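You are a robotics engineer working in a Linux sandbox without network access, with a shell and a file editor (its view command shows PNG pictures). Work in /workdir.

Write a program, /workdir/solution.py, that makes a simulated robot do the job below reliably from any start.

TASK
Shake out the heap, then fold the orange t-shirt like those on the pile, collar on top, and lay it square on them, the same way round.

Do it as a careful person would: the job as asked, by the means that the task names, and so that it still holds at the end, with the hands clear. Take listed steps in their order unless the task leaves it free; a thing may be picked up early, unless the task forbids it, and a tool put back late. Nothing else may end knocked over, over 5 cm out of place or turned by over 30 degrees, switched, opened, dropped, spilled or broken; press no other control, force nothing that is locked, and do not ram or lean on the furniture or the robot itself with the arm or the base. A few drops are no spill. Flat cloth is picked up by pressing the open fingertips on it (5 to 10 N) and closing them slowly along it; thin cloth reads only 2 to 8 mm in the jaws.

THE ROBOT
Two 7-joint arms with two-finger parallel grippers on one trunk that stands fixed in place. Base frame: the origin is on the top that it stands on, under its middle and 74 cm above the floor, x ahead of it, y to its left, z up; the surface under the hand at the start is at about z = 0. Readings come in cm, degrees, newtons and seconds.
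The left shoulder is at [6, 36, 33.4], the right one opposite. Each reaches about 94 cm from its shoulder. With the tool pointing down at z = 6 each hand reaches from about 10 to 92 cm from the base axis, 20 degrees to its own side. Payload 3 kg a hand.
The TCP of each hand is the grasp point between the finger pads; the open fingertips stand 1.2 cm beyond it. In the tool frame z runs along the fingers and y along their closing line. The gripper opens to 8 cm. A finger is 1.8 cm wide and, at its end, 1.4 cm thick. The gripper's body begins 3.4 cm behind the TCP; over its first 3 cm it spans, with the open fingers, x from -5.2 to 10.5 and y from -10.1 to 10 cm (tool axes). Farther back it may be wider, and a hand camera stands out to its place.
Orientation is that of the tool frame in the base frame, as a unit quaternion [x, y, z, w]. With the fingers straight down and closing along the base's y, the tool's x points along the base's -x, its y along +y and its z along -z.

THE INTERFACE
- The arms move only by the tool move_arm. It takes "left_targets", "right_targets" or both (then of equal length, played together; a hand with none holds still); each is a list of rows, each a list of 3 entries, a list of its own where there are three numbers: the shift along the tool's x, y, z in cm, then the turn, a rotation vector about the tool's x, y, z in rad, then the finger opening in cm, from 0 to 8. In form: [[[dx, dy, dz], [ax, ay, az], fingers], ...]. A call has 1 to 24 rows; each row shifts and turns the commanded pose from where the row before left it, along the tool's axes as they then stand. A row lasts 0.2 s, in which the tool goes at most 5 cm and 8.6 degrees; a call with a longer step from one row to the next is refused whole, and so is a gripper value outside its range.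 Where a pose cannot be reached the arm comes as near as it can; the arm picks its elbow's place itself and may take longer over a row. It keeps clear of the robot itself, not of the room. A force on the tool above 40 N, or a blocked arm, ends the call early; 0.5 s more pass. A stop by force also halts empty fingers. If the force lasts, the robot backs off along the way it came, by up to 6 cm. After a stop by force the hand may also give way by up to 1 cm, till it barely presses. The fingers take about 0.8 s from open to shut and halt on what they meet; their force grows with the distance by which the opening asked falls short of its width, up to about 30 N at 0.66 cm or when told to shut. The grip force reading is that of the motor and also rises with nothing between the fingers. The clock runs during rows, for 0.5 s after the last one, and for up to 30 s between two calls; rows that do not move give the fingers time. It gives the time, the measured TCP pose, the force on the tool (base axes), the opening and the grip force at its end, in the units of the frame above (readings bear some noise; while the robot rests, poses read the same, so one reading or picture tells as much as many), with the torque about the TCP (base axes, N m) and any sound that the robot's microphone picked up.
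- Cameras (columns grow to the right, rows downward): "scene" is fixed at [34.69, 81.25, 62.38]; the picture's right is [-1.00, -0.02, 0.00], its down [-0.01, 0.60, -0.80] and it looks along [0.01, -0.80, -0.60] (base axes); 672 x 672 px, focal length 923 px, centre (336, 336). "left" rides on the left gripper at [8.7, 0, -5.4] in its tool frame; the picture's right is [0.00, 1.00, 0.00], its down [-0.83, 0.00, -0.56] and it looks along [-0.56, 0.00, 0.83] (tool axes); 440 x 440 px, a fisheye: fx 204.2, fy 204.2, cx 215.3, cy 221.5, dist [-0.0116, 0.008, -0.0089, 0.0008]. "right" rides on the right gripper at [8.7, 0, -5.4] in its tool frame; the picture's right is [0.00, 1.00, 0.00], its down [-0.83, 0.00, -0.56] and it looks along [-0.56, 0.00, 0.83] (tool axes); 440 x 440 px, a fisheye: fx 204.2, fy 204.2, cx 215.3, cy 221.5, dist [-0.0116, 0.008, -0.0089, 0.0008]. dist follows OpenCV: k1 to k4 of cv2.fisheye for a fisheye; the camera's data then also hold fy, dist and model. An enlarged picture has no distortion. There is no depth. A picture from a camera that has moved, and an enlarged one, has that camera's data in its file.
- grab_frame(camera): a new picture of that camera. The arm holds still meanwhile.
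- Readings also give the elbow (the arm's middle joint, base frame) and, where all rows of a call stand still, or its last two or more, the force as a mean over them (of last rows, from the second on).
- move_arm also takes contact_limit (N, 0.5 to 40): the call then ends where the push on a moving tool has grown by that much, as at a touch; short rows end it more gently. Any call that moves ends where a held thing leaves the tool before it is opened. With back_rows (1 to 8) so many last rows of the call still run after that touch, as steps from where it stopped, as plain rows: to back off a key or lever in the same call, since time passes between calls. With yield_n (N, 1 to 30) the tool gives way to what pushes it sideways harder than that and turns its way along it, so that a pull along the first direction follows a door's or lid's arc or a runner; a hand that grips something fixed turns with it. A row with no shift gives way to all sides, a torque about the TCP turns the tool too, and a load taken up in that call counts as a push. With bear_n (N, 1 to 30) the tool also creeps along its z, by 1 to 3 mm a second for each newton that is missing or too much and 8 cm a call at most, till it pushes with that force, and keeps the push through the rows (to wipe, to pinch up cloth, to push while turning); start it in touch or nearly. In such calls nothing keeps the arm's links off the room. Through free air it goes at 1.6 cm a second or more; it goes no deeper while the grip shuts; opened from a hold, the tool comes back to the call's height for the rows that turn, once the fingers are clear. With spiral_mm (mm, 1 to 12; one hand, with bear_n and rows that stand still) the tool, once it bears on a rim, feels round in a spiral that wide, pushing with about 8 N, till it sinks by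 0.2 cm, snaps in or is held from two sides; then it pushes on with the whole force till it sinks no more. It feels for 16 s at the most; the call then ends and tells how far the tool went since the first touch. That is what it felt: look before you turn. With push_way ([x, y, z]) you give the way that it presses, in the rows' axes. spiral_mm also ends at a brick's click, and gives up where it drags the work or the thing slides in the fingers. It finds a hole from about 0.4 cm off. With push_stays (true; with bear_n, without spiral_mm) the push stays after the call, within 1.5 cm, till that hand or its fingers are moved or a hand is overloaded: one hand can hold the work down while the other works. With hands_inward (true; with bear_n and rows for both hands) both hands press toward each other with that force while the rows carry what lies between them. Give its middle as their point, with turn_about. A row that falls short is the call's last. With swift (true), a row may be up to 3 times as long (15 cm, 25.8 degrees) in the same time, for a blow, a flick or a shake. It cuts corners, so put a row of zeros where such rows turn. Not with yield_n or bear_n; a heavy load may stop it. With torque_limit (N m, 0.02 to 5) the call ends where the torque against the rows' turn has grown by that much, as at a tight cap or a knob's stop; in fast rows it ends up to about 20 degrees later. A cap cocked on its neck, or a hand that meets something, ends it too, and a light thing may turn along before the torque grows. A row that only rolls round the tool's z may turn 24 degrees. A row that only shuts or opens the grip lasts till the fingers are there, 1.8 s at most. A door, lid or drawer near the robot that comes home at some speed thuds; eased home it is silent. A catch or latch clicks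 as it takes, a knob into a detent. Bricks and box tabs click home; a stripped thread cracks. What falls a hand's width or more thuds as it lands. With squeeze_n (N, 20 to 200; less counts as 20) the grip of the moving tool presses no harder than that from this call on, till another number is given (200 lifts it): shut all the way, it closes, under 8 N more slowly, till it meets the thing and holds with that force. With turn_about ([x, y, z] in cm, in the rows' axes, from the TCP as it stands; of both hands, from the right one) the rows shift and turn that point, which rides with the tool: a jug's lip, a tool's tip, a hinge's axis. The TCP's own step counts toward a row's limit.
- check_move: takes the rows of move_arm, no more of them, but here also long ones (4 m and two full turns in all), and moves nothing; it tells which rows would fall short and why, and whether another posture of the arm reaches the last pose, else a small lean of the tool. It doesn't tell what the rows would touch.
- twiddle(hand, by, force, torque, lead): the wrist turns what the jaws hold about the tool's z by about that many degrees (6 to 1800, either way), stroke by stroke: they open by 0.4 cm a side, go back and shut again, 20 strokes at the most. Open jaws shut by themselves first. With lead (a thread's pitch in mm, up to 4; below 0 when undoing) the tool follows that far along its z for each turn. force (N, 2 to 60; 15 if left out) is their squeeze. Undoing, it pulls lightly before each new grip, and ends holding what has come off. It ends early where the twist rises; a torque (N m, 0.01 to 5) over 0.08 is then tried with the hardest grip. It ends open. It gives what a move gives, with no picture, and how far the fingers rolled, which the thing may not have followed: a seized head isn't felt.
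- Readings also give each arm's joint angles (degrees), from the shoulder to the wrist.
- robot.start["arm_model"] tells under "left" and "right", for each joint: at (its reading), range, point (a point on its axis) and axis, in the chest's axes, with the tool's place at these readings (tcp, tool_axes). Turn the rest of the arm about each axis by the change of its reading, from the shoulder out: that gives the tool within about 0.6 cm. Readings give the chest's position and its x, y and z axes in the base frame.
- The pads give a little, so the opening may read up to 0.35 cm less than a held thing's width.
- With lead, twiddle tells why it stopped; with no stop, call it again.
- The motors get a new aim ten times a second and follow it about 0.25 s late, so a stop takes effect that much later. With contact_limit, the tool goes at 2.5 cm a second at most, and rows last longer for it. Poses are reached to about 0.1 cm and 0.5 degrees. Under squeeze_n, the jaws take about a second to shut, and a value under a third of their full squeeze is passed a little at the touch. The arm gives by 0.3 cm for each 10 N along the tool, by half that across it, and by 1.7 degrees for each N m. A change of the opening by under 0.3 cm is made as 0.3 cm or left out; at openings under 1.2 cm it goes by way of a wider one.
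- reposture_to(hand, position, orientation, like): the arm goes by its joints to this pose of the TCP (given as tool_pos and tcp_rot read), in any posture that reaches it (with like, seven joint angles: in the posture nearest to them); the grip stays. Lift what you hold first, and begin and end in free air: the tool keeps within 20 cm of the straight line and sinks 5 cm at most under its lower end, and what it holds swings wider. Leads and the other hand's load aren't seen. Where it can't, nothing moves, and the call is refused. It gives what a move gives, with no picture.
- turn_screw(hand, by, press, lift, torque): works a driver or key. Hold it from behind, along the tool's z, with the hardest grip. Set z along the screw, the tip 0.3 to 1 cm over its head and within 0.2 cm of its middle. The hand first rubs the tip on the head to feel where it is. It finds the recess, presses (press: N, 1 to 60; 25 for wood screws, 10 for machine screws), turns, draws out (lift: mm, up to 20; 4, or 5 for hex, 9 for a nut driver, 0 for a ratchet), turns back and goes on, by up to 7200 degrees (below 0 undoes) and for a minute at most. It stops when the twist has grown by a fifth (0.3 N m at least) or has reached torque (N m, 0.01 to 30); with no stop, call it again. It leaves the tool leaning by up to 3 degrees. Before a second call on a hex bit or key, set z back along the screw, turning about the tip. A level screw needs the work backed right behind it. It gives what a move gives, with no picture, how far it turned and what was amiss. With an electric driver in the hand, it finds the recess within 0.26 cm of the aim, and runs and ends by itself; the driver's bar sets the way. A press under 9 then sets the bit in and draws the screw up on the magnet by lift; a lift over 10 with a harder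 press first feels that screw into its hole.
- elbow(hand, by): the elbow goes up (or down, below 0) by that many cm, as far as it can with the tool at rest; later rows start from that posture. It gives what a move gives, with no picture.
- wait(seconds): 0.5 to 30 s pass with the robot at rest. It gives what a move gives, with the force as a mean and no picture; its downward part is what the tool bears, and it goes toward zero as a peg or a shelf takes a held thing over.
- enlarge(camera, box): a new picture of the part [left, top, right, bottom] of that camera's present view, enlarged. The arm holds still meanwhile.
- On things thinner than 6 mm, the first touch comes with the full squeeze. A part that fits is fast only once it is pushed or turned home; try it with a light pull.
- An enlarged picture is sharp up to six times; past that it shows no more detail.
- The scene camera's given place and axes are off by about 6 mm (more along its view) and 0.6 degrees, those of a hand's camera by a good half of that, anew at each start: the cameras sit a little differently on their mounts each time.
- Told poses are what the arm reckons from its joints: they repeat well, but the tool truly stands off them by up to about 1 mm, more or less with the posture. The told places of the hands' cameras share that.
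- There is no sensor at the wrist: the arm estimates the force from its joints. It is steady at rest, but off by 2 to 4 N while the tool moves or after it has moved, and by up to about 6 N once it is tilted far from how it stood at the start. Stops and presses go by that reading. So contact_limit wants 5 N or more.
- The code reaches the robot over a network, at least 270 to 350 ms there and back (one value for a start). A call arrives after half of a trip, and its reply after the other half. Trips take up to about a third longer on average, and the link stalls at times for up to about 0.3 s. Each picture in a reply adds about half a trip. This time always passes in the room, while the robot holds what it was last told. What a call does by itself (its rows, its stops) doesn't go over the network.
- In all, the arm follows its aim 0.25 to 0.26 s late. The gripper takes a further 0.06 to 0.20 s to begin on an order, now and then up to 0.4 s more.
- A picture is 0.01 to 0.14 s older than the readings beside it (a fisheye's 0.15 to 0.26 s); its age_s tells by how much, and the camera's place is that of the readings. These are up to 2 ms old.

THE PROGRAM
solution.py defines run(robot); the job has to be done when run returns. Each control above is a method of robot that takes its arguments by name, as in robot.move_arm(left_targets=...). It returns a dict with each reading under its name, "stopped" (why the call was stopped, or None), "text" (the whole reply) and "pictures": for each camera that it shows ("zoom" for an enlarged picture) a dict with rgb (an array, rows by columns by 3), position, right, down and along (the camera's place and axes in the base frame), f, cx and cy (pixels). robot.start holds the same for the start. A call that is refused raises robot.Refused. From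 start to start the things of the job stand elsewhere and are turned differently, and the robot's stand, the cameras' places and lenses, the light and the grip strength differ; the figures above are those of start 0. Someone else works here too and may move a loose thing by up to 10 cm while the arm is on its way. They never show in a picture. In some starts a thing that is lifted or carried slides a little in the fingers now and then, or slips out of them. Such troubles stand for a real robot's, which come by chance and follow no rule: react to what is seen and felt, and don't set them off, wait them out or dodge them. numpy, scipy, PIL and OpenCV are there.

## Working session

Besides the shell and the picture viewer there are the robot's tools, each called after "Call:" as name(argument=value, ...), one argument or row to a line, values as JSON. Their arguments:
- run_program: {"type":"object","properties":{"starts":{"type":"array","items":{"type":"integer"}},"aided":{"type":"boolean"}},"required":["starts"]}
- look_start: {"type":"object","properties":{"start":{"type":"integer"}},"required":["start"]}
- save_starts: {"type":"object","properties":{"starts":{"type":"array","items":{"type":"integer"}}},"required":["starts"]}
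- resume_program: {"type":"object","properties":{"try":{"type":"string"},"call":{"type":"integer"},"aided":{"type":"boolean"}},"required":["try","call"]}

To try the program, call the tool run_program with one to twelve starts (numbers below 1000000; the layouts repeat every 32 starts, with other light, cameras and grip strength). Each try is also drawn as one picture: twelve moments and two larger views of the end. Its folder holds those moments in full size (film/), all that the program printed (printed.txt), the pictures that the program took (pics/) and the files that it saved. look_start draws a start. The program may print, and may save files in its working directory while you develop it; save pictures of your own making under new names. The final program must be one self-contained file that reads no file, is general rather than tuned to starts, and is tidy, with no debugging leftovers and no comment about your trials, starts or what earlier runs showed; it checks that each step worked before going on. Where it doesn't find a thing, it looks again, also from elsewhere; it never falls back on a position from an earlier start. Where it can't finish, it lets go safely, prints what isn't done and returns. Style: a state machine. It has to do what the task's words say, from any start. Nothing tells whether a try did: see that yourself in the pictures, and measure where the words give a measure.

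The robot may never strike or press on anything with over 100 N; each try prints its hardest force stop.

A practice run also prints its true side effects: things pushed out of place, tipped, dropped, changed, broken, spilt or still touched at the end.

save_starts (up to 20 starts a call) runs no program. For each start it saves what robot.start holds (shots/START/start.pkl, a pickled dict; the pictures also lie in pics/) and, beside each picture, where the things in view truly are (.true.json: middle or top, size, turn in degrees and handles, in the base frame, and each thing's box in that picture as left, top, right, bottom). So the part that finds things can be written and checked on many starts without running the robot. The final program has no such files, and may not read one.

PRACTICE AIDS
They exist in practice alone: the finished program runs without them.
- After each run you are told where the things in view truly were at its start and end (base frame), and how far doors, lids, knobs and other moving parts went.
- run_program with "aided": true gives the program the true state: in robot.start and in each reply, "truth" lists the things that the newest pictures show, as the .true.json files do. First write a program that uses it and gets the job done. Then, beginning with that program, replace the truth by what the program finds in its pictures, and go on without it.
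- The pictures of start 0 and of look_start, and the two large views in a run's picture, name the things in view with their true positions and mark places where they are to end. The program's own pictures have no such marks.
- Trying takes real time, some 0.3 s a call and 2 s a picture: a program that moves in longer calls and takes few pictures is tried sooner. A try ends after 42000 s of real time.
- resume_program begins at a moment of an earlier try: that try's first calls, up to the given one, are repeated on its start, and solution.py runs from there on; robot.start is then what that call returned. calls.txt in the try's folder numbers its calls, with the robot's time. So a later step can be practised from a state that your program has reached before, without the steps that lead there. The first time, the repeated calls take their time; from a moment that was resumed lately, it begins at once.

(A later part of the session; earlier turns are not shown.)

```bash
cd /workdir && cat src/a_base.py && cat src/c_motion.py
```

```text
"""Shake out the orange t-shirt, fold it, and lay it on the pile of folded shirts.

Lengths are in cm, angles in degrees, places in the robot's base frame.
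"""
from contextlib import suppress
from dataclasses import dataclass, field, replace
from functools import reduce
from itertools import permutations, product, takewhile

import cv2
import numpy as np
from scipy import ndimage
from scipy.spatial.distance import cdist
from scipy.spatial.transform import Rotation

HANDS = ("left", "right")
SIDE = {"left": 1, "right": -1}
OTHER = {"left": "right", "right": "left"}

# The shirt lying flat: distances from its middle line, and down from the collar's points.
SHIRT_LENGTH = 43.0
SHIRT_HALF_WIDTH = 15.6
SLEEVE_SPAN = 48.0
CUFF_DOWN, CUFF_ASIDE = 13.5, 22.2
ARMPIT_DOWN = 21.0

PILE_HEIGHT = 4.2
POT_HEIGHT = 10.0
RAILING_HEIGHT = 33.0


class Trouble(Exception):
    """A step did not work out; the shirt has to be looked at again."""


def vec(*values):
    return np.array(values, float)


def unit(v):
    return np.asarray(v, float) / (np.linalg.norm(v, axis=-1, keepdims=True) + 1e-9)


def square_to(way, v):
    """The part of v that is at right angles to this unit vector."""
    return v - way * np.sum(v * way, -1, keepdims=True)


def heading(angle):
    return vec(np.cos(np.radians(angle)), np.sin(np.radians(angle)))


def bearing(v):
    return float(np.degrees(np.arctan2(v[1], v[0])))


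def left_of(v):
    return vec(-v[1], v[0])


def leftward(v):
    """This direction or its opposite, whichever points to the robot's left."""
    return v if v[1] >= 0 else -v


def wrapped(angle, period=360.0):
    return (angle + period / 2) % period - period / 2


def at(xy, z):
    return vec(xy[0], xy[1], z)


# ---------------------------------------------------------------- moving

UPPER_ARM, FOREARM = 32.7, 39.3
FOREARM_KINK = 12.0     # between the forearm's own axis and the line from elbow to wrist
WRIST_BEHIND_TCP = 20.7
WRIST_OFFSET = 8.8
# The gripper, its camera and the wrist as balls in the tool frame: x, y, z, radius. The first four lie on its axis.
HAND_BALLS = np.array(
    [(0, 0, 0, -2), (0, 0, -6.9, 3.3), (0, 0, -14, 5.2), (0, 0, -WRIST_BEHIND_TCP, 5.5), (0, 0, -25, 5)]
    + [(0, y, -6.9, 3.3) for y in (-7, -3.5, 3.5, 7)]
    + [(0, y, z, 1.2) for y in (-9.1, 9.1) for z in (-4.7, -9.2)]
    + [(8.5, 0, -5.6, 2.2), (5, 0, -8, 1.8), (-3.1, 0, -5.6, 2.2), (5, 0, -13.5, 4)], float)
# The forearm as balls: share of the way from its end to the elbow, offset toward the other arm, radius.
FOREARM_BALLS = np.array([(1, 0, 7), (0.65, 0, 6), (0.33, 5, 5), (0, 8, 5.2), (0, 0, 6)])
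BALL_RADII = np.r_[HAND_BALLS[:, 3], FOREARM_BALLS[:, 2]]
# How far apart the balls of the two arms have to stay. The robot itself keeps each forearm's end off the other hand.
BALLS_APART = BALL_RADII[:, None] + BALL_RADII + 1.0
BALLS_APART[-1, :4] = BALLS_APART[:4, -1] = 17.0
# The ways the wrist may lean away from upright, in degrees toward x and toward y.
LEANS = np.array([(a, b) for a in range(-55, 56, 5) for b in range(-55, 56, 5) if np.hypot(a, b) <= 56], float)
LEAN_CHANGE_COSTS = (cdist(LEANS, LEANS) / 9) ** 2
IMPOSSIBLE = 1000.0


def tilt(lean):
    return Rotation.from_rotvec(np.asarray(lean) @ [[0, 1, 0], [-1, 0, 0]], degrees=True).as_matrix()


def upright(yaw):
    """Tool axes for fingers pointing down; at yaw 0 they close along y, the camera toward the robot."""
    c, s = heading(yaw)
    return np.array([[-c, -s, 0], [-s, c, 0], [0, 0, -1]])


def attitude(yaw, lean):
    return tilt(lean) @ upright(yaw)


TILTS = tilt(LEANS)


def lean_allowance(axes, gap):
    """The shift that lets leaning jaws start as high as upright ones, and press their way down to the same place."""
    drop = float(np.abs(axes[2]) @ [0.9, gap / 2 + 1.4, 1.2]) - 1.2
    up = -axes[:, 2]
    return at(up[:2] * (1.2 + (0.55 + drop) / up[2]), drop)


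@dataclass
class Aim:
    """Where a hand is to be. It leans as asked if there is room.

    With exact, it is about to pinch: its fingertips are to meet the cloth where those of upright jaws would.
    """
    place: np.ndarray
    yaw: float
    gap: float
    lean: tuple = (0.0, 0.0)
    exact: bool = False

    def to(self, place, **changes):
        return replace(self, place=np.asarray(place, float), **{"exact": False, **changes})

    def part_way(self, goal, share):
        return replace(goal, place=self.place + share * (goal.place - self.place),
                       yaw=self.yaw + share * (goal.yaw - self.yaw),
                       gap=self.gap + share * (goal.gap - self.gap),
                       exact=goal.exact and (self.exact or share == 1))


@dataclass
class Room:
    """What the hands have to keep clear of. Until they are seen, the bounds lie close."""
    shoulders: dict
    wall: float = 48.0
    left: float = 52.0
    right: float = -58.0
    pile: Box = None
    pots: list = field(default_factory=list)

    def clearance(self, points):
        x, y, z = np.moveaxis(points, -1, 0)
        gaps = [z, self.wall - x, y - self.right, np.maximum(self.left - y, z - RAILING_HEIGHT),
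                np.hypot(x, y) - 5.5]
        gaps += [np.maximum(np.hypot(x - s[0], y - s[1]), z - s[2]) - 10.0 for s in self.shoulders.values()]
        gaps += [np.maximum(np.hypot(x - p[0], y - p[1]) - 6.5, z - POT_HEIGHT) for p in self.pots]
        if self.pile:
            beyond = np.abs(self.pile.local(points)) - vec(self.pile.length, self.pile.width) / 2
            gaps.append(np.maximum(np.maximum(beyond[..., 0], beyond[..., 1]) - 1.0, z - PILE_HEIGHT))
        return reduce(np.minimum, gaps)

    def arm(self, hand, place, axes):
        """For one or many attitudes of a hand, with the elbow up: the centres of the arm's balls,
        how far the arm is stretched, and how far the wrist is bent down."""
        shoulder, fingers = self.shoulders[hand], axes[..., 2]
        wrist = place - WRIST_BEHIND_TCP * fingers
        offset = homeward = unit(square_to(fingers, shoulder - wrist))
        for _ in range(2):
            end = wrist + WRIST_OFFSET * offset
            stretch = np.linalg.norm(end - shoulder, axis=-1, keepdims=True)
            out = (end - shoulder) / stretch
            up = unit(square_to(out, vec(0, 0, 1)))
            dip = np.arccos(np.clip((FOREARM ** 2 + stretch ** 2 - UPPER_ARM ** 2) / (2 * FOREARM * stretch), -1, 1))
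            to_elbow, along = (np.sin(a) * up - np.cos(a) * out for a in (dip, dip + np.radians(FOREARM_KINK)))
            slant = square_to(fingers, along)
            bend = np.sum(slant * homeward, -1, keepdims=True)
            offset = unit(slant + (np.abs(bend) - bend + 0.1) * homeward)
        ways = np.stack([FOREARM * to_elbow, SIDE[hand] * np.cross(offset, fingers)], -2)
        balls = np.concatenate([place + HAND_BALLS[:, :3] @ np.swapaxes(axes, -1, -2),
                                (wrist + WRIST_OFFSET * offset)[..., None, :] + FOREARM_BALLS[:, :2] @ ways], -2)
        return balls, stretch[..., 0], np.degrees(np.arctan2(bend[..., 0], -np.sum(along * fingers, -1)))

    def strain(self, hand, step, other_axes=None):
        """For each lean of a hand, how bad it is at this step: too close to things, or near the arm's limits.

        While the other hand's axes are not settled, this one only goes half the way to make room for it.
        """
        aim, other, settled = step[hand], step[OTHER[hand]], other_axes is not None
        axes = TILTS @ upright(aim.yaw)
        balls, stretch, bend = self.arm(hand, aim.place, axes)
        other_balls = self.arm(OTHER[hand], other.place, other_axes if settled else attitude(other.yaw, other.lean))[0]
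        apart = cdist(balls.reshape(-1, 3), other_balls).reshape(len(LEANS), *BALLS_APART.shape)
        apart = (apart - BALLS_APART).min((1, 2))
        room = np.minimum((self.clearance(balls) - BALL_RADII).min(1), apart if settled else np.inf)
        out = (aim.place - WRIST_BEHIND_TCP * axes[..., 2] - self.shoulders[hand])[:, :2]
        twist = SIDE[hand] * (aim.yaw - np.degrees(np.arctan2(out[:, 1], out[:, 0])))
        slope = np.degrees(np.abs(np.arcsin(axes[:, 2, 1]) - np.arcsin(attitude(aim.yaw, aim.lean)[2, 1])))

        def over(value, limit, scale):
            return (np.maximum(value - limit, 0) / scale) ** 2

        cost = ((np.linalg.norm(LEANS - aim.lean, axis=1) / 20) ** 2 + over(-room, -1.6, 0.4)
                + over(-stretch, -28, 2.0) + over(stretch, 66.5, 0.8)
                + over(-np.linalg.norm(out, axis=1), -24, 2.5) + over(-bend, -28, 10.0)
                + over(np.abs(twist + 45), 140, 6.0) + aim.exact * over(slope, 0, 3.0) + over(-apart, -1.6, 6.0))
        return cost + IMPOSSIBLE * ((room < 0.3) | (stretch < 22.5) | (stretch > 70.3) | (np.abs(twist + 45) > 162))

    def effort(self, steps):
        """How hard these steps would be, the hands leaning as suits them best."""
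        totals = []
        for step in steps:
            axes, costs = {}, {}
            for hand in ("left", "right", "left"):
                cost = self.strain(hand, step, axes.get(OTHER[hand]))
                costs[hand], axes[hand] = cost.min(), attitude(step[hand].yaw, LEANS[cost.argmin()])
            totals.append(sum(costs.values()))
            if totals[-1] >= IMPOSSIBLE:
                break
        return max(totals) + 0.3 * np.mean(totals)


def smoothest_leans(costs, first_lean):
    """The run of leans with the least cost and change, and the worst cost on the way."""
    total = costs[0] + (np.linalg.norm(LEANS - first_lean, axis=1) / 9) ** 2
    came_from = []
    for cost in costs[1:]:
        options = LEAN_CHANGE_COSTS + total
        came_from.append(options.argmin(1))
        total = options[np.arange(len(LEANS)), came_from[-1]] + cost
    chosen = [total.argmin()]
    for back in reversed(came_from):
        chosen.insert(0, back[chosen[0]])
    return LEANS[chosen], max(cost[k] for cost, k in zip(costs, chosen))


class Arms:
    """Moves both hands along steps given in the base frame, and takes their pictures."""

    def __init__(self, robot):
        self.robot = robot
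        self.readings = start = robot.start
        chest, chest_axes = np.array(start["chest position"]), np.array(start["chest axes"])
        self.room = Room({h: chest + np.array(start["arm_model"][h]["point"][1]) @ chest_axes for h in HANDS})
        self.aims = {h: Aim(self.place(h), 0.0, 8.0) for h in HANDS}
        self.adopt_readings()
        self.mounts = {h: self.in_tool_frame(h, start["pictures"][h]) for h in HANDS}

    def place(self, hand):
        return np.array(self.readings[f"{hand}_tool_pos"])

    def axes(self, hand):
        return Rotation.from_quat(self.readings[f"{hand}_tcp_rot"]).as_matrix()

    def gap(self, hand):
        return self.readings[f"{hand}_finger_gap"]

    def lean(self, hand):
        up = -self.axes(hand)[:, 2]
        return unit(up[:2]) * np.degrees(np.arccos(np.clip(up[2], -1, 1)))

    def adopt_readings(self):
        """Takes the measured poses as the present aims."""
        for hand, aim in self.aims.items():
            turn = attitude(aim.yaw, self.lean(hand)).T @ self.axes(hand)
            self.aims[hand] = aim.to(self.place(hand), yaw=aim.yaw - bearing(turn[:, 0]))

    def in_tool_frame(self, hand, picture):
        mount = {key: value for key, value in picture.items() if key != "rgb"}
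        mount["position"] = self.axes(hand).T @ (picture["position"] - self.place(hand))
        mount.update({key: self.axes(hand).T @ picture[key] for key in ("right", "down", "along")})
        return mount

    def camera(self, hand):
        camera = dict(self.mounts[hand])
        camera.update({key: self.axes(hand) @ camera[key] for key in ("position", "right", "down", "along")})
        camera["position"] = camera["position"] + self.place(hand)
        return camera

    def picture(self, hand, places=None):
        """The hand camera's whole picture, or an enlargement that holds these places."""
        if places is not None:
            u, v = project(self.camera(hand), places)
            half = max(np.ptp(u), np.ptp(v)) / 2 + 4
            column, row = (u.min() + u.max()) / 2, (v.min() + v.max()) / 2
            box = np.round([column - half, row - half, column + half, row + half]).astype(int)
            if box.min() >= 0 and box.max() <= 440 and half < 150:
                return self.robot.enlarge(camera=hand, box=box.tolist())["pictures"]["zoom"]
        return self.robot.grab_frame(camera=hand)["pictures"][hand]

    def track(self, steps, speed):
        """Cuts the steps into rows. A step may give a number of rows under "rows"."""
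        last, rows = dict(self.aims), []
        for step in steps:
            goal = {hand: step.get(hand, last[hand]) for hand in HANDS}
            need = max(max(np.linalg.norm(goal[h].place - last[h].place) / speed,
                           abs(goal[h].yaw - last[h].yaw) / 12) for h in HANDS)
            count = max(step.get("rows", 1), int(np.ceil(need - 1e-6)))
            rows += [{h: last[h].part_way(goal[h], (k + 1) / count) for h in HANDS} for k in range(count)]
            last = goal
        return rows

    def leans_for(self, hand, rows, other_axes):
        """One hand's tool axes for each row, and the worst cost on the way."""
        costs = [self.room.strain(hand, row, other_axes and other_axes[k]) for k, row in enumerate(rows)]
        # A hand that starts in a tight spot must still be able to leave it.
        for row, cost in zip(rows, costs):
            if cost.min() < IMPOSSIBLE or np.linalg.norm(row[hand].place - self.place(hand)) > 6:
                break
            cost -= IMPOSSIBLE
        leans, worst = smoothest_leans(costs, self.lean(hand))
        return [attitude(row[hand].yaw, lean) for row, lean in zip(rows, leans)], worst

    def plan(self, rows, hands):
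        """Tool axes for each row of the moving hands, so that they keep clear of the room and each other."""
        for order in permutations(hands):
            axes, worst = {h: [self.axes(h)] * len(rows) for h in HANDS if h not in hands}, {}
            for hand in order + order[:-1]:
                axes[hand], worst[hand] = self.leans_for(hand, rows, axes.get(OTHER[hand]))
            if max(worst.values()) < IMPOSSIBLE:
                return axes
        raise Trouble(f"the {max(worst, key=worst.get)} hand has no room for its next move")

    def move(self, steps, speed=4.6, keep_lean=False, **options):
        """Goes through the steps, each a dict of hand to Aim; speed is in cm a row."""
        hands = [hand for hand in HANDS if any(hand in step for step in steps)]
        rows = self.track(steps, speed)
        axes = {h: [self.axes(h)] * len(rows) for h in hands} if keep_lean else self.plan(rows, hands)
        poses = {h: [(self.place(h), self.axes(h), None)] for h in hands}
        for k, row in enumerate(rows):
            row.update({h: row[h].to(row[h].place + lean_allowance(axes[h][k], row[h].gap))
                        for h in hands if row[h].exact})
            turns = {h: Rotation.from_matrix(poses[h][-1][1].T @ axes[h][k]).as_rotvec() for h in hands}
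            parts = max(1, int(np.ceil(max(np.linalg.norm(turn) for turn in turns.values()) / np.radians(8.4))))
            for hand in hands:
                place, start_axes, _ = poses[hand][-1]
                poses[hand] += [(place + share * (row[hand].place - place),
                                 start_axes @ Rotation.from_rotvec(share * turns[hand]).as_matrix(), row[hand].gap)
                                for share in np.arange(1, parts + 1) / parts]
        self.aims.update({hand: rows[-1][hand] for hand in hands})
        self.send(poses, options)
        short = max(np.linalg.norm(self.place(h) - self.aims[h].place) for h in hands)
        if "bear_n" in options or short > 1.5:
            self.adopt_readings()
        if short > 2.5 and "bear_n" not in options:
            raise Trouble("a hand did not get to its place")

    def send(self, poses, options):
        count = len(next(iter(poses.values()))) - 1
        for part in np.array_split(np.arange(count), -(-count // 24)):
            targets = {f"{hand}_targets": [
                [(run[k][1].T @ (run[k + 1][0] - run[k][0])).tolist(),
                 Rotation.from_matrix(run[k][1].T @ run[k + 1][1]).as_rotvec().tolist(), float(run[k + 1][2])]
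                for k in part] for hand, run in poses.items()}
            try:
                self.readings = self.robot.move_arm(**targets, **options)
                reason = self.readings["stopped"]
            except self.robot.Refused as refusal:
                reason = str(refusal)
            if reason:
                self.adopt_readings()
                raise Trouble(reason)

    def raise_elbows(self):
        """Brings an arm that has wandered into a twisted posture back, its elbow up."""
        for hand in HANDS:
            shoulder = self.room.shoulders[hand]
            axis = unit(self.room.arm(hand, self.place(hand), self.axes(hand))[0][-1] - shoulder)
            elbow = np.array(self.readings[f"{hand}_elbow"]) - shoulder
            spoke = elbow - axis * (elbow @ axis)
            sunk = np.linalg.norm(spoke) * np.sqrt(1 - axis[2] ** 2) - spoke[2]
            joints = np.array(self.readings[f"{hand}_joint angles"])
            try:
                if abs(joints[2]) > 60 and abs(joints[1]) < 30 and self.place(hand)[2] > 30:
                    joints[[0, 2, 4]] = -SIDE[hand] * bearing(axis), 0, 0
                    self.readings = self.robot.reposture_to(hand=hand, position=self.place(hand).tolist(),
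                                                            orientation=self.readings[f"{hand}_tcp_rot"],
                                                            like=joints.tolist())
                elif sunk > 1.3:
                    self.readings = self.robot.elbow(hand=hand, by=float(sunk))
            except self.robot.Refused:
                pass

    def pinch(self, grips, drift=None, force=7.0):
        """Comes down open on the cloth, presses, and closes along it. Gives the thickness in each pair of jaws.

        drift shifts a hand while it closes, so that one finger moves less than the other.
        """
        self.move([{**{h: grip.to(grip.place + [0, 0, height], exact=height < 2) for h, grip in grips.items()},
                    "rows": rows} for height, rows in ((4.5, 1), (1.4, 1), (0, 2))])
        pressed = {h: self.aims[h] for h in grips}
        closing = [{h: replace(aim, gap=0.0) for h, aim in pressed.items()}]
        if drift:
            closing = [{**{h: aim.to(aim.place + at(share * drift[h], rise), gap=aim.gap * (1 - share))
                           for h, aim in pressed.items()}, "rows": rows}
                       for share, rise, rows in ((0.7, 0, 4), (1, 0.5, 2))]
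        try:
            self.move([{**pressed, "rows": 7}, *closing], keep_lean=True, bear_n=force)
        except Trouble:
            if max(self.gap(hand) for hand in grips) > 1.3:
                raise
        return {hand: self.gap(hand) for hand in grips}
```

```bash
cd /workdir && sed -n 1,300p src/d_task.py
```

```text
# ---------------------------------------------------------------- the job

PRESS_HEIGHT = 2.3
EDGE_BITE = 1.0         # how far inside an edge the open jaws are centred
EDGE_DRIFT = 1.6        # their shift while closing, which keeps the finger on the cloth still
PILE_RIM = 0.7          # the lower shirts stand out of the top one by this much
TIME_FOR_FRESH_STARTS = 650.0
TIME_LIMIT = 1000.0
SWIFT_LAY = False
SHAKE_BY_HEM = True


def closing_along(way):
    """The yaw at which the fingers close along this direction."""
    return bearing(way) - 90


def turns_of(yaws):
    """Every way round that the hands can be turned with their fingers closing along the same lines."""
    choices = [[wrapped(yaw, 180) + half_turn for half_turn in (-180, 0, 180)] for yaw in yaws.values()]
    return [dict(zip(yaws, choice)) for choice in product(*choices)]


def pair(x, y, z, span, yaws):
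    """A step with the closed hands side by side, span apart."""
    return {h: Aim(vec(x, y + SIDE[h] * span / 2, z), yaws[h], 0.0) for h in HANDS}


def arc(starts, ends, count, rise=0.75):
    """Steps that swing held cloth over a fold line, from the start aims to the end aims."""
    steps = []
    for angle in np.pi * np.arange(1, count + 1) / count:
        step = {}
        for hand, end in ends.items():
            chord = end.place - starts[hand].place
            place = starts[hand].place + chord * (1 - np.cos(angle)) / 2
            step[hand] = end.to(place + [0, 0, rise * np.linalg.norm(chord) / 2 * np.sin(angle)])
        steps.append(step)
    return steps


class Job:
    """The state machine: each state is a method that returns the next state's name.

    Every state that handles the shirt is followed by one that looks at the outcome and chooses the next.
    """
    LOOKING_STATES = ("survey", "inspect", "inspect_sides", "inspect_packet", "check")

    def __init__(self, robot):
        self.arms = Arms(robot)
        self.room = self.arms.room
        self.table_colours = {hand: PlanView(robot.start["pictures"][hand], 0, (22, 48, -10, 50)).table_colour
                              for hand in HANDS}
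        self.start_picture = robot.start["pictures"]["right"]
        self.shirt_near = vec(38, 28)
        self.shirt = self.ends = self.hem = self.spread = self.packet = self.handle = self.side = None
        self.history = []       # the steps carried out since the shirt was last hung up by one corner
        self.trail = []         # the way that the hands have come with the cloth
        self.last_look = "survey"
        self.troubles = 0
        self.left_to_do = "the shirt is not shaken out, folded or laid on the pile"

    # ------------------------------------------------------------ looking

    def view(self, hand, picture, height, box=None):
        box = box or (2, self.room.wall - 0.5, self.room.right + 0.5, self.room.left - 0.5)
        return PlanView(picture, height, box, self.table_colours[hand])

    def lookout(self, over):
        return Aim(vec(np.clip(over[0] + 4, 34, self.room.wall - 13), over[1], 38), 0.0, 8.0, (10.0, 0.0))

    def out_of_the_way(self, hand, ys):
        """Where a hand waits while the other one works at these distances to the left."""
        y = SIDE[hand] * max(np.max(SIDE[hand] * np.asarray(ys)) + 29, 20)
        return self.lookout((32, np.clip(y, self.room.right + 14, self.room.left - 4)))

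    def go_look(self, hand, over):
        """Takes one camera over a place, and the other hand out of its way."""
        y = np.clip(over[1], self.room.right + 16, self.room.left - 14)
        goal = {hand: self.lookout((over[0], y)), OTHER[hand]: self.out_of_the_way(OTHER[hand], y)}
        if any(np.linalg.norm(goal[h].place - self.arms.place(h)) > 3 or abs(self.arms.aims[h].yaw) > 5
               for h in HANDS):
            self.travel(goal)

    def travel(self, goal):
        """Moves empty hands through the air; when their ways cross, one after the other."""
        self.arms.raise_elbows()
        here = self.arms.aims
        clear = {h: here[h].to(at(here[h].place, max(here[h].place[2], 13))) for h in HANDS}
        over = {h: aim.to(at(aim.place, max(aim.place[2], 13))) for h, aim in goal.items()}
        routes = [[clear, over]]
        routes += [[clear, {first: over[first]}, over] for first in HANDS]
        routes += [[clear, {first: over[first].to(over[first].place + [0, 14 * SIDE[first], 8])},
                    {OTHER[first]: over[OTHER[first]]}, over] for first in HANDS]
        least = self.room.effort([clear, over])
        efforts = []
        for route in routes:
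            efforts.append(self.room.effort(self.arms.track(route, 8.0)[1:]))
            if efforts[-1] < least + 6:
                break
        self.arms.move(routes[int(np.argmin(efforts))])
        self.arms.raise_elbows()

    def orange_things(self, hand, picture, height):
        view = self.view(hand, picture, height)
        shapes = view.blobs(view.orange() | view.yellow(), 60)
        return [shape for shape in shapes
                if shape.area > 220 or all(np.linalg.norm(shape.centre - pot) > 9 for pot in self.room.pots)]

    def find_shirt(self, height=0.6):
        """The shirt's outline, seen from straight above."""
        places = [self.shirt_near, vec(36, 30), vec(36, 0), vec(36, -32), vec(56, 10)]
        centred = False
        while places:
            over = places.pop(0)
            hand = "left" if over[1] > -12 else "right"
            self.go_look(hand, over)
            shapes = self.orange_things(hand, self.arms.picture(hand), height)
            if not shapes:
                continue
            self.shirt_near = shapes[0].centre
            if not centred and np.linalg.norm(self.lookout(self.shirt_near).place - self.arms.place(hand)) > 7:
                places.insert(0, self.shirt_near)
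                centred = True
                continue
            rim = shapes[0].outline[::8]
            rim = rim + 2.5 * (rim - self.shirt_near) / np.linalg.norm(rim - self.shirt_near, axis=1)[:, None]
            picture = self.arms.picture(hand, np.c_[rim, np.full(len(rim), height)])
            self.shirt = (self.orange_things(hand, picture, height) or shapes)[0]
            return self.shirt
        raise Trouble("the orange shirt is nowhere to be seen")

    def find_pile(self):
        """Measures the pile and notes the pots beside it."""
        known = [self.room.pile.centre] if self.room.pile else []
        for over in known + [vec(34, -32), vec(50, -40), vec(30, -15), vec(36, 20)]:
            hand = "right" if over[1] < 10 else "left"
            self.go_look(hand, over)
            picture = self.arms.picture(hand)
            pile = find_pile(self.view(hand, picture, PILE_HEIGHT - 0.2))
            if pile:
                self.room.pile = pile
                tops = self.view(hand, picture, POT_HEIGHT - 2)
                self.room.pots = [shape.centre for shape in tops.blobs(tops.orange(), 50)
                                  if shape.area < 220 and shape.centre[1] < pile.centre[1]]
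                return pile
        raise Trouble("the pile is nowhere to be seen")

    def pile_edge(self, near=0.0, far=200.0):
        """How far to the left the pile reaches between these distances from the robot."""
        pile = self.room.pile
        side = np.array([pile.place(a * pile.length, b * pile.width)
                         for a in np.linspace(-0.52, 0.52, 15) for b in np.linspace(-0.5, 0.56, 9)])
        return max(side[(side[:, 0] > near) & (side[:, 0] < far), 1], default=-60.0)

    def fold_line(self, side, down):
        """How far from the middle a side is folded. The lower half is a little narrower, to stay hidden."""
        narrowing = np.interp(down, [CUFF_DOWN, SHIRT_LENGTH], [0.1, 0.55]) + 0.3 * (side == "right")
        return self.room.pile.width / 2 - narrowing

    def lowest_grip(self):
        """How far down the shirt its sides are taken: over the turned-back hem, and clear of the wall."""
        length = self.spread.length
        return min(length - max(2.5, (SHIRT_LENGTH - length) / 2), self.room.wall - 7 - self.spread.top[0])

    def edge(self, side, ideal, first, last):
        """Of the points between first and last that lie about farthest out on a side, the one nearest to ideal.

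        All are distances down from the collar; the point comes as its distances down and out.
        """
        down, aside = self.spread.local(self.shirt.outline)
        aside = np.where((down > first) & (down < last), SIDE[side] * aside, -100)
        index = np.argmin(np.abs(down - ideal) - 0.5 * aside + 100 * (aside < aside.max() - 3))
        return down[index], aside[index]

    def cuff(self, side, down=CUFF_DOWN):
        return self.edge(side, down, 0, ARMPIT_DOWN)

    def overhangs(self, side, cuff_down=CUFF_DOWN):
        """Where to take the sleeve's part and the hem's part of a side, if they lie well beyond the fold line."""
        lowest = self.lowest_grip()
        points = [self.cuff(side, cuff_down), self.edge(side, lowest, ARMPIT_DOWN + 3, lowest + 0.3)]
        return [(down, aside) for down, aside in points if aside > self.fold_line(side, down) + 2.0]

    # ------------------------------------------------------------ handling

    def with_idle_hand(self, plan):
        """A plan (a list of steps) completed by a waiting place for the hand that it doesn't use."""
        idle = {OTHER[h]: self.out_of_the_way(OTHER[h], [step[h].place[1] for step in plan])
                for h in plan[0] if OTHER[h] not in plan[0]}
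        return [{**step, **idle} for step in plan]

    def easiest(self, plans, drawbacks=None):
        """The plan that strains the arms least; after trouble, the runners-up get their turn."""
        efforts = np.array([self.room.effort(self.with_idle_hand(plan)) for plan in plans])
        if not plans or efforts.min() >= IMPOSSIBLE:
            raise Trouble("the hands have no room to take the shirt there")
        efforts += [sum(abs(aim.yaw) for aim in plan[0].values()) / 200 for plan in plans]
        efforts += drawbacks or 0
        good = [index for index in np.argsort(efforts) if efforts[index] < efforts.min() + 10 + 20 * self.troubles]
        return plans[good[self.troubles % len(good)]]

    def take(self, plan, **options):
        """Pinches the cloth at a plan's first step, and makes sure that every hand has some."""
        self.travel(self.with_idle_hand(plan)[0])
        gaps = self.arms.pinch(plan[0], **options)
        if min(gaps.values()) < 0.08:
            raise Trouble("a pinch came up empty")
        self.trail = [{h: self.arms.aims[h].to(self.arms.place(h) + [0, 0, 1]) for h in plan[0]}]

    def carry(self, steps, slack=1.5, **options):
        """Moves with the cloth held, to within slack of the last step, and makes sure that it is still held."""
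        hands = list(self.trail[0])
        self.trail += [{h: step[h] for h in hands} for step in steps]
        try:
            self.arms.move(steps, **options)
        except Trouble:
            if any(np.linalg.norm(self.arms.place(h) - steps[-1][h].place) > slack for h in hands):
                raise
        if any(self.arms.gap(hand) < 0.05 for hand in hands):
            raise Trouble("the cloth slipped out of the fingers")

    def let_go(self, hands, opening=3.0):
        """Opens the hands, and draws them back along their fingers."""
        arms, self.trail = self.arms, []
        arms.move([{**{h: arms.aims[h].to(arms.place(h) - back * arms.axes(h)[:, 2], gap=opening) for h in hands},
                    "rows": rows} for back, rows in ((0.2, 3), (0.6, 2), (9, 3))], keep_lean=True)

    def shake(self):
        held = {hand: self.arms.aims[hand] for hand in self.trail[0]}
        jerks = [{h: aim.to(aim.place - [0, 0, dip]) for h, aim in held.items()} for dip in (9, 9, 0, 0) * 2]
        self.arms.move(jerks, speed=12.0, keep_lean=True, swift=True)

    def start_afresh(self, handle):
        """Has the shirt hung up again by the corner near this place."""
        self.handle = handle
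        self.left_to_do = "the shirt is not folded or laid on the pile"
        return "hang"

    # ------------------------------------------------------------ states: shaking out

    def survey(self):
        """Finds the walls, the table's edge and the pile."""
        self.arms.move([{h: aim.to(at(aim.place, 38)) for h, aim in self.arms.aims.items()}], keep_lean=True)
        x, y, _ = self.start_picture["position"]
        self.room.wall = table_end(self.view("right", self.start_picture, 0, (x - 5, 110, y - 15, y + 15)),
                                   0, 1) or self.room.wall
        self.go_look("right", (32, -30))
        left, right = (self.arms.picture(hand) for hand in HANDS)
        self.room.wall = table_end(self.view("right", right, 0, (25, 110, -22, 8)), 0, 1) or self.room.wall
        self.room.left = table_end(self.view("left", left, 0, (16, 45, 20, 100)), 1, 1) or self.room.left
        self.room.right = -100.0
        beyond_pile = self.find_pile().corners()[:, 1].min() - 3
        self.room.right = table_end(self.view("right", right, 0, (14, 45, -100, beyond_pile)), 1, -1) or -60.0
        shapes = self.orange_things("left", left, 3.0)
        if shapes:
            self.shirt_near = shapes[0].centre
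        return "inspect"

    def inspect(self):
        """Looks how the shirt lies, and chooses what brings it nearer to lying open."""
        shirt = self.find_shirt()
        if not self.history:
            return "hang"
        self.hem = next((hem for hem in find_hems(shirt) if hem.error < 5.0), None)
        if self.hem:
            return "turn_over"
        self.ends = far_ends(shirt) if self.history[-1] == "hang" else next_ends(shirt)
        if np.linalg.norm(self.ends[0] - self.ends[1]) > 30 and self.history.count("shake_open") < 4:
            return "shake_open"
        return self.start_afresh(far_ends(shirt)[0])

    def hang(self):
        """Lifts the shirt by one corner, shakes it, and draws it out along the table."""
        x, end = min(38.0, self.room.wall - 14), max(-18.0, self.pile_edge(24, 48) + 6)
        corners = flaps(self.shirt)
        if self.handle is not None:
            corners.sort(key=lambda flap: np.linalg.norm(flap[0] - self.handle))
        plans, drawbacks = [], []
        for rank, (corner, along, inward) in enumerate(corners[:3]):
            grip = corner + 2.3 * along + 1.3 * inward
            height = PRESS_HEIGHT + 1.0 * bool(self.history) + PILE_HEIGHT * self.room.pile.covers(grip)
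            above = np.maximum(grip + 8 * unit(self.shirt.centre - corner), [32, -100])
            turn = wrapped(90 - bearing(self.shirt.centre - corner))
            for hand, share in product(HANDS, (1, 0)):
                for yaws in turns_of({hand: closing_along(along)}):
                    first, last = yaws[hand], yaws[hand] + share * turn
                    plans.append([{hand: Aim(at(grip, height), first, 3.0, tuple(-15 * inward), exact=True)},
                                  {hand: Aim(at(grip, 22), first, 0.0)}, {hand: Aim(at(above, 55), last, 0.0)},
                                  {hand: Aim(vec(x, end + 36, 57), last, 0.0)}, {hand: Aim(vec(x, end, 3), last, 0.0)}])
                    drawbacks.append(30 * rank + 6 * (1 - share))
        plan = self.easiest(plans, drawbacks)
        hanging, drawn_out = plan[-2:]
        self.take(plan)
        self.history, self.handle = [], None
        self.carry(plan[1:-1])
        self.shake()
        self.carry([{h: aim.to(aim.place + [0, 2, -12]) for h, aim in hanging.items()},
                    {h: aim.to(aim.place + [0, 2, 6]) for h, aim in drawn_out.items()}, drawn_out])
```

```bash
cd /workdir && sed -n 300,600p src/d_task.py
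```

```text
                    {h: aim.to(aim.place + [0, 2, 6]) for h, aim in drawn_out.items()}, drawn_out])
        self.let_go(drawn_out)
        self.shirt_near = vec(x, end + 22)
        return "inspect"

    def shake_open(self):
        """Holds the shirt up by two ends, shakes it open, and lays it down away from the robot."""
        ends = dict(zip(HANDS, self.ends))
        inward = {h: self.shirt.inward(ends[h]) for h in HANDS}
        grips = {h: ends[h] + 2.4 * inward[h] for h in HANDS}
        span = min(np.linalg.norm(grips["left"] - grips["right"]) + 0.5, SLEEVE_SPAN - 3)
        turns = {h: wrapped(-SIDE[h] * 90 - bearing(inward[h])) for h in HANDS}
        y = max(0.0, self.pile_edge() + 19)
        far = min(60.0, self.room.wall - 11)

        def plan_for(yaws, share, near):
            after = {h: yaws[h] + share * turns[h] for h in HANDS}
            lay = [(max(near + 5, 32), 50), (near, 35), (far, max(near + 33 - far, 7)), (far, 7)]
            return ([{h: Aim(at(grips[h], PRESS_HEIGHT), yaws[h], 4.0, exact=True) for h in HANDS}]
                    + [pair(x, y, z, span, after) for x, z in lay])

        choices = list(product(turns_of({h: bearing(inward[h]) for h in HANDS}), (1, 0.4), (0, 3, 6)))
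        plan = self.easiest([plan_for(yaws, share, np.clip(far - 24, 18, 31) + more) for yaws, share, more in choices],
                            [20 * (1 - share) + 3 * more for _, share, more in choices])
        self.take(plan)
        self.carry([{h: aim.to(at(aim.place, 20), gap=0.0) for h, aim in plan[0].items()}, plan[1]])
        self.shake()
        self.carry(plan[2:])
        self.let_go(HANDS)
        self.shirt_near = vec((plan[2]["left"].place[0] + far) / 2 + 2, y)
        return "inspect"

    def turn_over(self):
        """Shakes the shirt by the hem's corners, and spreads it back up with the collar toward the robot."""
        up, across = self.hem.up, leftward(left_of(self.hem.up))
        inward = {h: unit(up - SIDE[h] * across) for h in HANDS}
        grips = {}
        for hand in HANDS:
            ideal = self.hem.middle + SIDE[hand] * self.hem.width / 2 * across
            corner = self.shirt.outline[np.argmin(np.linalg.norm(self.shirt.outline - ideal, axis=1))]
            grips[hand] = corner + 1.3 * inward[hand]
        span = np.linalg.norm(grips["left"] - grips["right"]) - EDGE_DRIFT
        turn = wrapped(90 - bearing(across))
        hang, far = self.hem.length - 2.5, min(self.room.wall - 7.5, 60)

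        def plan_for(yaws, near):
            after = {h: yaws[h] + turn for h in HANDS}
            y = max(0.0, self.pile_edge() + 19, self.pile_edge(near + 10, near + 26) + 26)
            # The collar swings in, and touches down gently while the hands are already drawing away.
            swing = [(18, 12), (18, 8), (0, 3), (4.4, 1.5), (8.4, -1), (12, -4.2)]
            if SWIFT_LAY:
                swing = [(18, 12), (18, 8), (0, 3), (0, 2.5), (7.5, -0.5), (14, -6)]
            lay = [(near + x, hang + z) for x, z in swing]
            # What there is no room for is turned back at the hem.
            spare = max(near + hang + 0.8 - far, 0)
            lay += [(far, 2.6 + spare), (far - max(spare - 3, 0), 2.6)]
            return ([{h: Aim(at(grips[h], PRESS_HEIGHT), yaws[h], 3.5, exact=True) for h in HANDS}]
                    + [pair(x, y, z, span, after) for x, z in lay])

        nearest = max(9.0, far - hang - 6.8)
        choices = list(product(turns_of({h: closing_along(inward[h]) for h in HANDS}), (0, 1.5, 3, 5, 8)))
        plan = self.easiest([plan_for(yaws, nearest + more) for yaws, more in choices],
                            [5 * more for _, more in choices])
        self.take(plan, drift={h: EDGE_DRIFT * inward[h] for h in HANDS})
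        self.carry([{h: self.arms.aims[h].to(at(self.arms.place(h)[:2] + 6 * up, 22), gap=0.0) for h in HANDS},
                    plan[1]])
        if SHAKE_BY_HEM:
            self.shake()
        self.carry([plan[2], {**plan[2], "rows": 2}])
        if SWIFT_LAY:
            self.carry(plan[3:], speed=9.5, swift=True)
        else:
            self.carry(plan[3:], speed=4.8)
        self.let_go(HANDS)
        self.spread = Spread(np.mean([plan[3][h].place[:2] for h in HANDS], 0) + [3, 0], vec(1, 0))
        self.shirt_near = self.spread.place(SHIRT_LENGTH / 2, 0)
        self.left_to_do = "the shirt is not folded or laid on the pile"
        return "inspect_sides"

    # ------------------------------------------------------------ states: folding

    def inspect_sides(self):
        """Looks at the shirt lying back up, and chooses whether to lay it anew, to smooth it, or what to fold."""
        since_laid = list(takewhile(lambda step: step != "turn_over", self.history[::-1]))
        folds = {side: since_laid.count(f"fold_side {side}") for side in HANDS}
        shirt = self.find_shirt(0.6 + 0.15 * sum(map(bool, folds.values())))
        reach = {side: self.fold_line(side, SHIRT_LENGTH) if folds[side] else SHIRT_HALF_WIDTH - 0.5 for side in HANDS}
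        self.spread = spread = fit_spread(shirt, self.spread, (reach["left"] - reach["right"]) / 2)
        self.shirt_near = spread.place(spread.length / 2, 0)
        if shows_print(shirt) and not since_laid:
            return self.start_afresh(spread.place(CUFF_DOWN, CUFF_ASIDE))
        if spread.length < 30 or abs(bearing(spread.down)) > 20 or self.troubles > 3:
            return self.start_afresh(spread.place(CUFF_DOWN, -CUFF_ASIDE))
        if not since_laid:
            shortest = min(self.cuff(side)[1] for side in HANDS)
            if not (spread.collar_shows and shortest > SHIRT_HALF_WIDTH + 1) and self.history.count("turn_over") < 3:
                length = min(spread.length, self.room.wall - 6 - spread.top[0])
                self.hem = Hem(spread.place(length, 0), -spread.down, 2 * SHIRT_HALF_WIDTH, length=length + 2)
                return "turn_over"
            if shortest < CUFF_ASIDE - 1 and not self.troubles:
                return "draw_sleeves"
        for self.side in HANDS:
            if self.overhangs(self.side) and folds[self.side] < 3:
                return "fold_side"
        return "fold_hem"

    def edge_plans(self, moves, height):
        """Plans for hands that each take a point of a side's edge to a new distance from the middle."""
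        place = self.spread.place
        return [[{h: Aim(at(place(down, SIDE[side] * (aside - EDGE_BITE)), PRESS_HEIGHT), yaws[h], 3.5, exact=True)
                  for h, (side, down, aside, _) in moves.items()},
                 {h: Aim(at(place(down, SIDE[side] * goal), height), yaws[h], 0.0)
                  for h, (side, down, _, goal) in moves.items()}]
                for yaws in turns_of(dict.fromkeys(moves, bearing(self.spread.down)))]

    def draw_sleeves(self):
        """Takes both cuffs, and draws them apart until the cloth between them is taut."""
        cuffs = {side: self.cuff(side) for side in HANDS}
        plan = self.easiest(self.edge_plans({h: (h, down, aside, max(aside, CUFF_ASIDE + 0.5) - EDGE_BITE - EDGE_DRIFT)
                                             for h, (down, aside) in cuffs.items()}, 2.6))
        self.take(plan, drift={h: -EDGE_DRIFT * SIDE[h] * left_of(self.spread.down) for h in HANDS})
        self.carry([{h: self.arms.aims[h].to(at(self.arms.place(h), 2.6), gap=0.0) for h in HANDS}], keep_lean=True)
        with suppress(Trouble):
            self.arms.move(plan[1:], speed=0.45, keep_lean=True, contact_limit=6)
        self.let_go(HANDS)
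        return "inspect_sides"

    def fold_side(self):
        """Folds what lies beyond one side's fold line onto the back, one hand at the cuff and one at the hem."""
        plans, drawbacks = [], []
        for higher in (0, 2.5):
            moves = []
            for down, aside in self.overhangs(self.side, CUFF_DOWN - higher):
                line, held = self.fold_line(self.side, down), aside - EDGE_BITE - EDGE_DRIFT
                moves.append((self.side, down, aside, min(2 * line - held, line - 3)))
            for hands in [("left",), ("right",), *permutations(HANDS)][:2 * len(moves)]:
                for plan in self.edge_plans(dict(zip(hands, moves)), 2.6 if self.side == "left" else 3.0):
                    plans.append(plan)
                    drawbacks.append(2 * higher + 60 * (len(moves) - len(hands)))
        plan = self.easiest(plans, drawbacks)
        self.take(plan, drift=dict.fromkeys(plan[0], -EDGE_DRIFT * SIDE[self.side] * left_of(self.spread.down)))
        self.carry(arc(self.arms.aims, plan[1], 8))
        self.let_go(plan[0])
        return "inspect_sides"

    def fold_hem(self):
        """Takes the strip by its two folded edges near the hem, and folds the lower half up over the back."""
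        spread = self.spread
        outward = {h: SIDE[h] * left_of(spread.down) for h in HANDS}

        def drifts(yaw):
            closing = heading(yaw + 90)
            return {h: -closing * np.sign(closing @ outward[h]) for h in HANDS}

        def plan_for(yaws, down):
            edges = {h: self.edge(h, down, down - 1, down + 1)[1] for h in HANDS}
            drift = drifts(yaws["left"])
            end_down = 2 * self.room.pile.length + 7.6 - down
            end_aside = min(sum(edges.values()), self.room.pile.width) / 2 - 1.4
            return [{h: Aim(at(spread.place(down - drift[h] @ spread.down, SIDE[h] * (edges[h] - 1.0)), 2.7), yaws[h],
                            3.5, tuple(10 * outward[h]), exact=True) for h in HANDS},
                    {h: Aim(at(spread.place(end_down, SIDE[h] * end_aside), 4.2), yaws[h], 0.0,
                            tuple(10 * outward[h] + 15 * spread.down)) for h in HANDS}]

        lowest = min(spread.length - 2.8, self.room.wall - 7.5 - spread.top[0])
        choices = [(yaws, less) for skew, less in product((-42, 42, -28, 28), (0, 1.5, 3))
                   for yaws in turns_of(dict.fromkeys(HANDS, bearing(spread.down) + skew))]
        plan = self.easiest([plan_for(yaws, lowest - less) for yaws, less in choices],
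                            [3 * less for _, less in choices])
        self.take(plan, drift=drifts(plan[0]["left"].yaw))
        self.carry(arc(self.arms.aims, plan[1], 14), speed=4.0)
        self.let_go(HANDS, 2.5)
        self.shirt_near = spread.place(self.room.pile.length / 2, 0)
        self.left_to_do = "the shirt is folded but not laid on the pile"
        return "inspect_packet"

    # ------------------------------------------------------------ states: laying it on the pile

    def inspect_packet(self):
        """Measures the pile once more, and the folded shirt lying face down."""
        with suppress(Trouble):
            self.find_pile()
        pile, shirt = self.room.pile, self.find_shirt(1.3)
        self.packet = packet = box_around(shirt, -self.spread.down)
        if pile.covers(packet.centre):
            return "check"
        if packet.length > 30 and self.history.count("fold_hem") < 3:
            return "inspect_sides"
        if (abs(packet.length - pile.length - PILE_RIM) < 3.5 and abs(packet.width - pile.width) < 4
                and packet.excess(shirt.outline) < 4 and self.troubles <= 3):
            return "stack"
        return self.start_afresh(packet.place(packet.length / 2, packet.width / 2))

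    def stack(self):
        """Lifts the folded shirt by its fold, and lays it on the pile collar first, which turns its front up."""
        packet, pile = self.packet, self.room.pile
        floor = PILE_HEIGHT * pile.covers(packet.centre)
        span, hang, splay = np.clip(packet.width - 3, 13.4, 15), packet.length - 0.5, 8
        fold, across = packet.place(1.6 - packet.length / 2, 0), leftward(left_of(packet.forward))
        turn = wrapped(bearing(pile.forward) - bearing(packet.forward), 180)

        def over_pile(ahead, z, yaws):
            places = {h: pile.place(ahead - pile.length / 2, SIDE[h] * (span / 2 + 0.2)) for h in HANDS}
            reach = np.linalg.norm(places["left"] - self.room.shoulders["left"][:2])
            cramped = max(places["left"][0] - self.room.wall + 8, places["right"][0] - self.room.wall + 8,
                          1.3 * (reach - 88), 0)
            return {h: Aim(at(places[h] - cramped * pile.forward, PILE_HEIGHT + z), yaws[h] + turn, 0.0,
                           tuple(splay * SIDE[h] * left_of(pile.forward))) for h in HANDS}

        def plan_for(yaws, early):
            grips = {h: Aim(at(fold + SIDE[h] * span / 2 * across, floor + 2.8), yaws[h], 6.0,
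                            tuple(splay * SIDE[h] * across - (5 if floor else 10) * packet.forward), exact=True)
                     for h in HANDS}
            lift = [{h: aim.to(at(aim.place[:2] + back * packet.forward + 0.2 * SIDE[h] * across, z), gap=0.0,
                               lean=tuple(splay * SIDE[h] * across)) for h, aim in grips.items()}
                    for back, z in ((4, floor + 10), (9, floor + 19), (6, PILE_HEIGHT + hang + 3))]
            lay = [(hang + 2.5, hang + 3), (hang + 1.5, hang + 0.3), (hang - 2.5, hang - 2.2), (hang - 9, hang - 9),
                   (6.2 + early, 5.6 + early), (3.4 + early, 3.2 + early)]
            return [grips] + lift + [over_pile(ahead, z, yaws) for ahead, z in lay]

        choices = list(product(turns_of(dict.fromkeys(HANDS, closing_along(packet.forward))), (0, 1.3, 2.6, 4)))
        plan = self.easiest([plan_for(*choice) for choice in choices], [5 * early for _, early in choices])
        self.take(plan, drift=dict.fromkeys(HANDS, 2.6 * packet.forward), force=9.0)
        self.carry(plan[1:5], speed=4.0)
        self.carry(plan[5:], slack=4.0, speed=3.0)
        self.shirt_near, self.last_look = pile.centre, "check"
        self.let_go(HANDS, 3.5)
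        return "check"

    def check(self):
        """Compares the laid shirt with the pile under it."""
        pile = self.room.pile
        shirt = self.find_shirt(PILE_HEIGHT + 1.8)
        self.packet = laid = box_around(shirt, pile.forward)
        sizes = vec(laid.length - pile.length, laid.width - pile.width) - PILE_RIM
        edges = np.abs(pile.local(laid.centre)) + np.abs(sizes) / 2
        askew = abs(wrapped(bearing(laid.forward) - bearing(pile.forward)))
        neat = shows_print(shirt) and np.abs(sizes).max() < 2.5 and laid.excess(shirt.outline) < 1.5
        if neat and edges.max() < 2.3 and askew < 8:
            self.left_to_do = None
            return "done"
        self.left_to_do = "the shirt does not lie neat and square on the pile"
        if neat and self.history.count("stack") < 3:
            return "stack"
        if self.arms.readings["time_s"] > TIME_FOR_FRESH_STARTS:
            return "done"
        return self.start_afresh(laid.place(laid.length / 2, -laid.width / 2))

    # ------------------------------------------------------------ states: trouble

    def recover(self):
        """Takes whatever is still held back the way it came, lets go, and has the shirt looked at again."""
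        trail, self.trail = self.trail, []
        if trail and any(self.arms.gap(hand) > 0.05 for hand in trail[0]):
            reached = np.argmin([sum(np.linalg.norm(aim.place - self.arms.place(h)) for h, aim in step.items())
                                 for step in trail])
            self.arms.move(trail[max(reached - 1, 0)::-1])
        busy = [hand for hand in HANDS if self.arms.gap(hand) < 2.5 or self.arms.place(hand)[2] < 10]
        if busy:
            self.arms.move([{h: self.arms.aims[h].to(self.arms.place(h) + [0, 0, 1]) for h in busy}], keep_lean=True)
            self.let_go(busy)
        return self.last_look

    def give_up(self):
        """Opens the hands where they are and lifts them clear."""
        for hand in HANDS:
            with suppress(Trouble):
                self.let_go([hand])
        return "done"

    def run(self, state="survey"):
        while state != "done":
            if state in self.LOOKING_STATES:
                self.last_look = state
                if self.troubles > 12 or (self.arms.readings["time_s"] > TIME_LIMIT and state != "check"):
                    state = "give_up"
            try:
                following = getattr(self, state)()
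                if state not in self.LOOKING_STATES and state != "recover":
                    self.history.append(f"{state} {self.side}" if state == "fold_side" else state)
                    self.troubles = 0
            except Trouble as trouble:
                print(f"{state}: {trouble}")
                self.troubles += 1
                following = "recover" if self.troubles <= 14 else "give_up"
            state = following
        print(f"Not done: {self.left_to_do}." if self.left_to_do else "The shirt lies folded on the pile.")


def run(robot):
    Job(robot).run()
```

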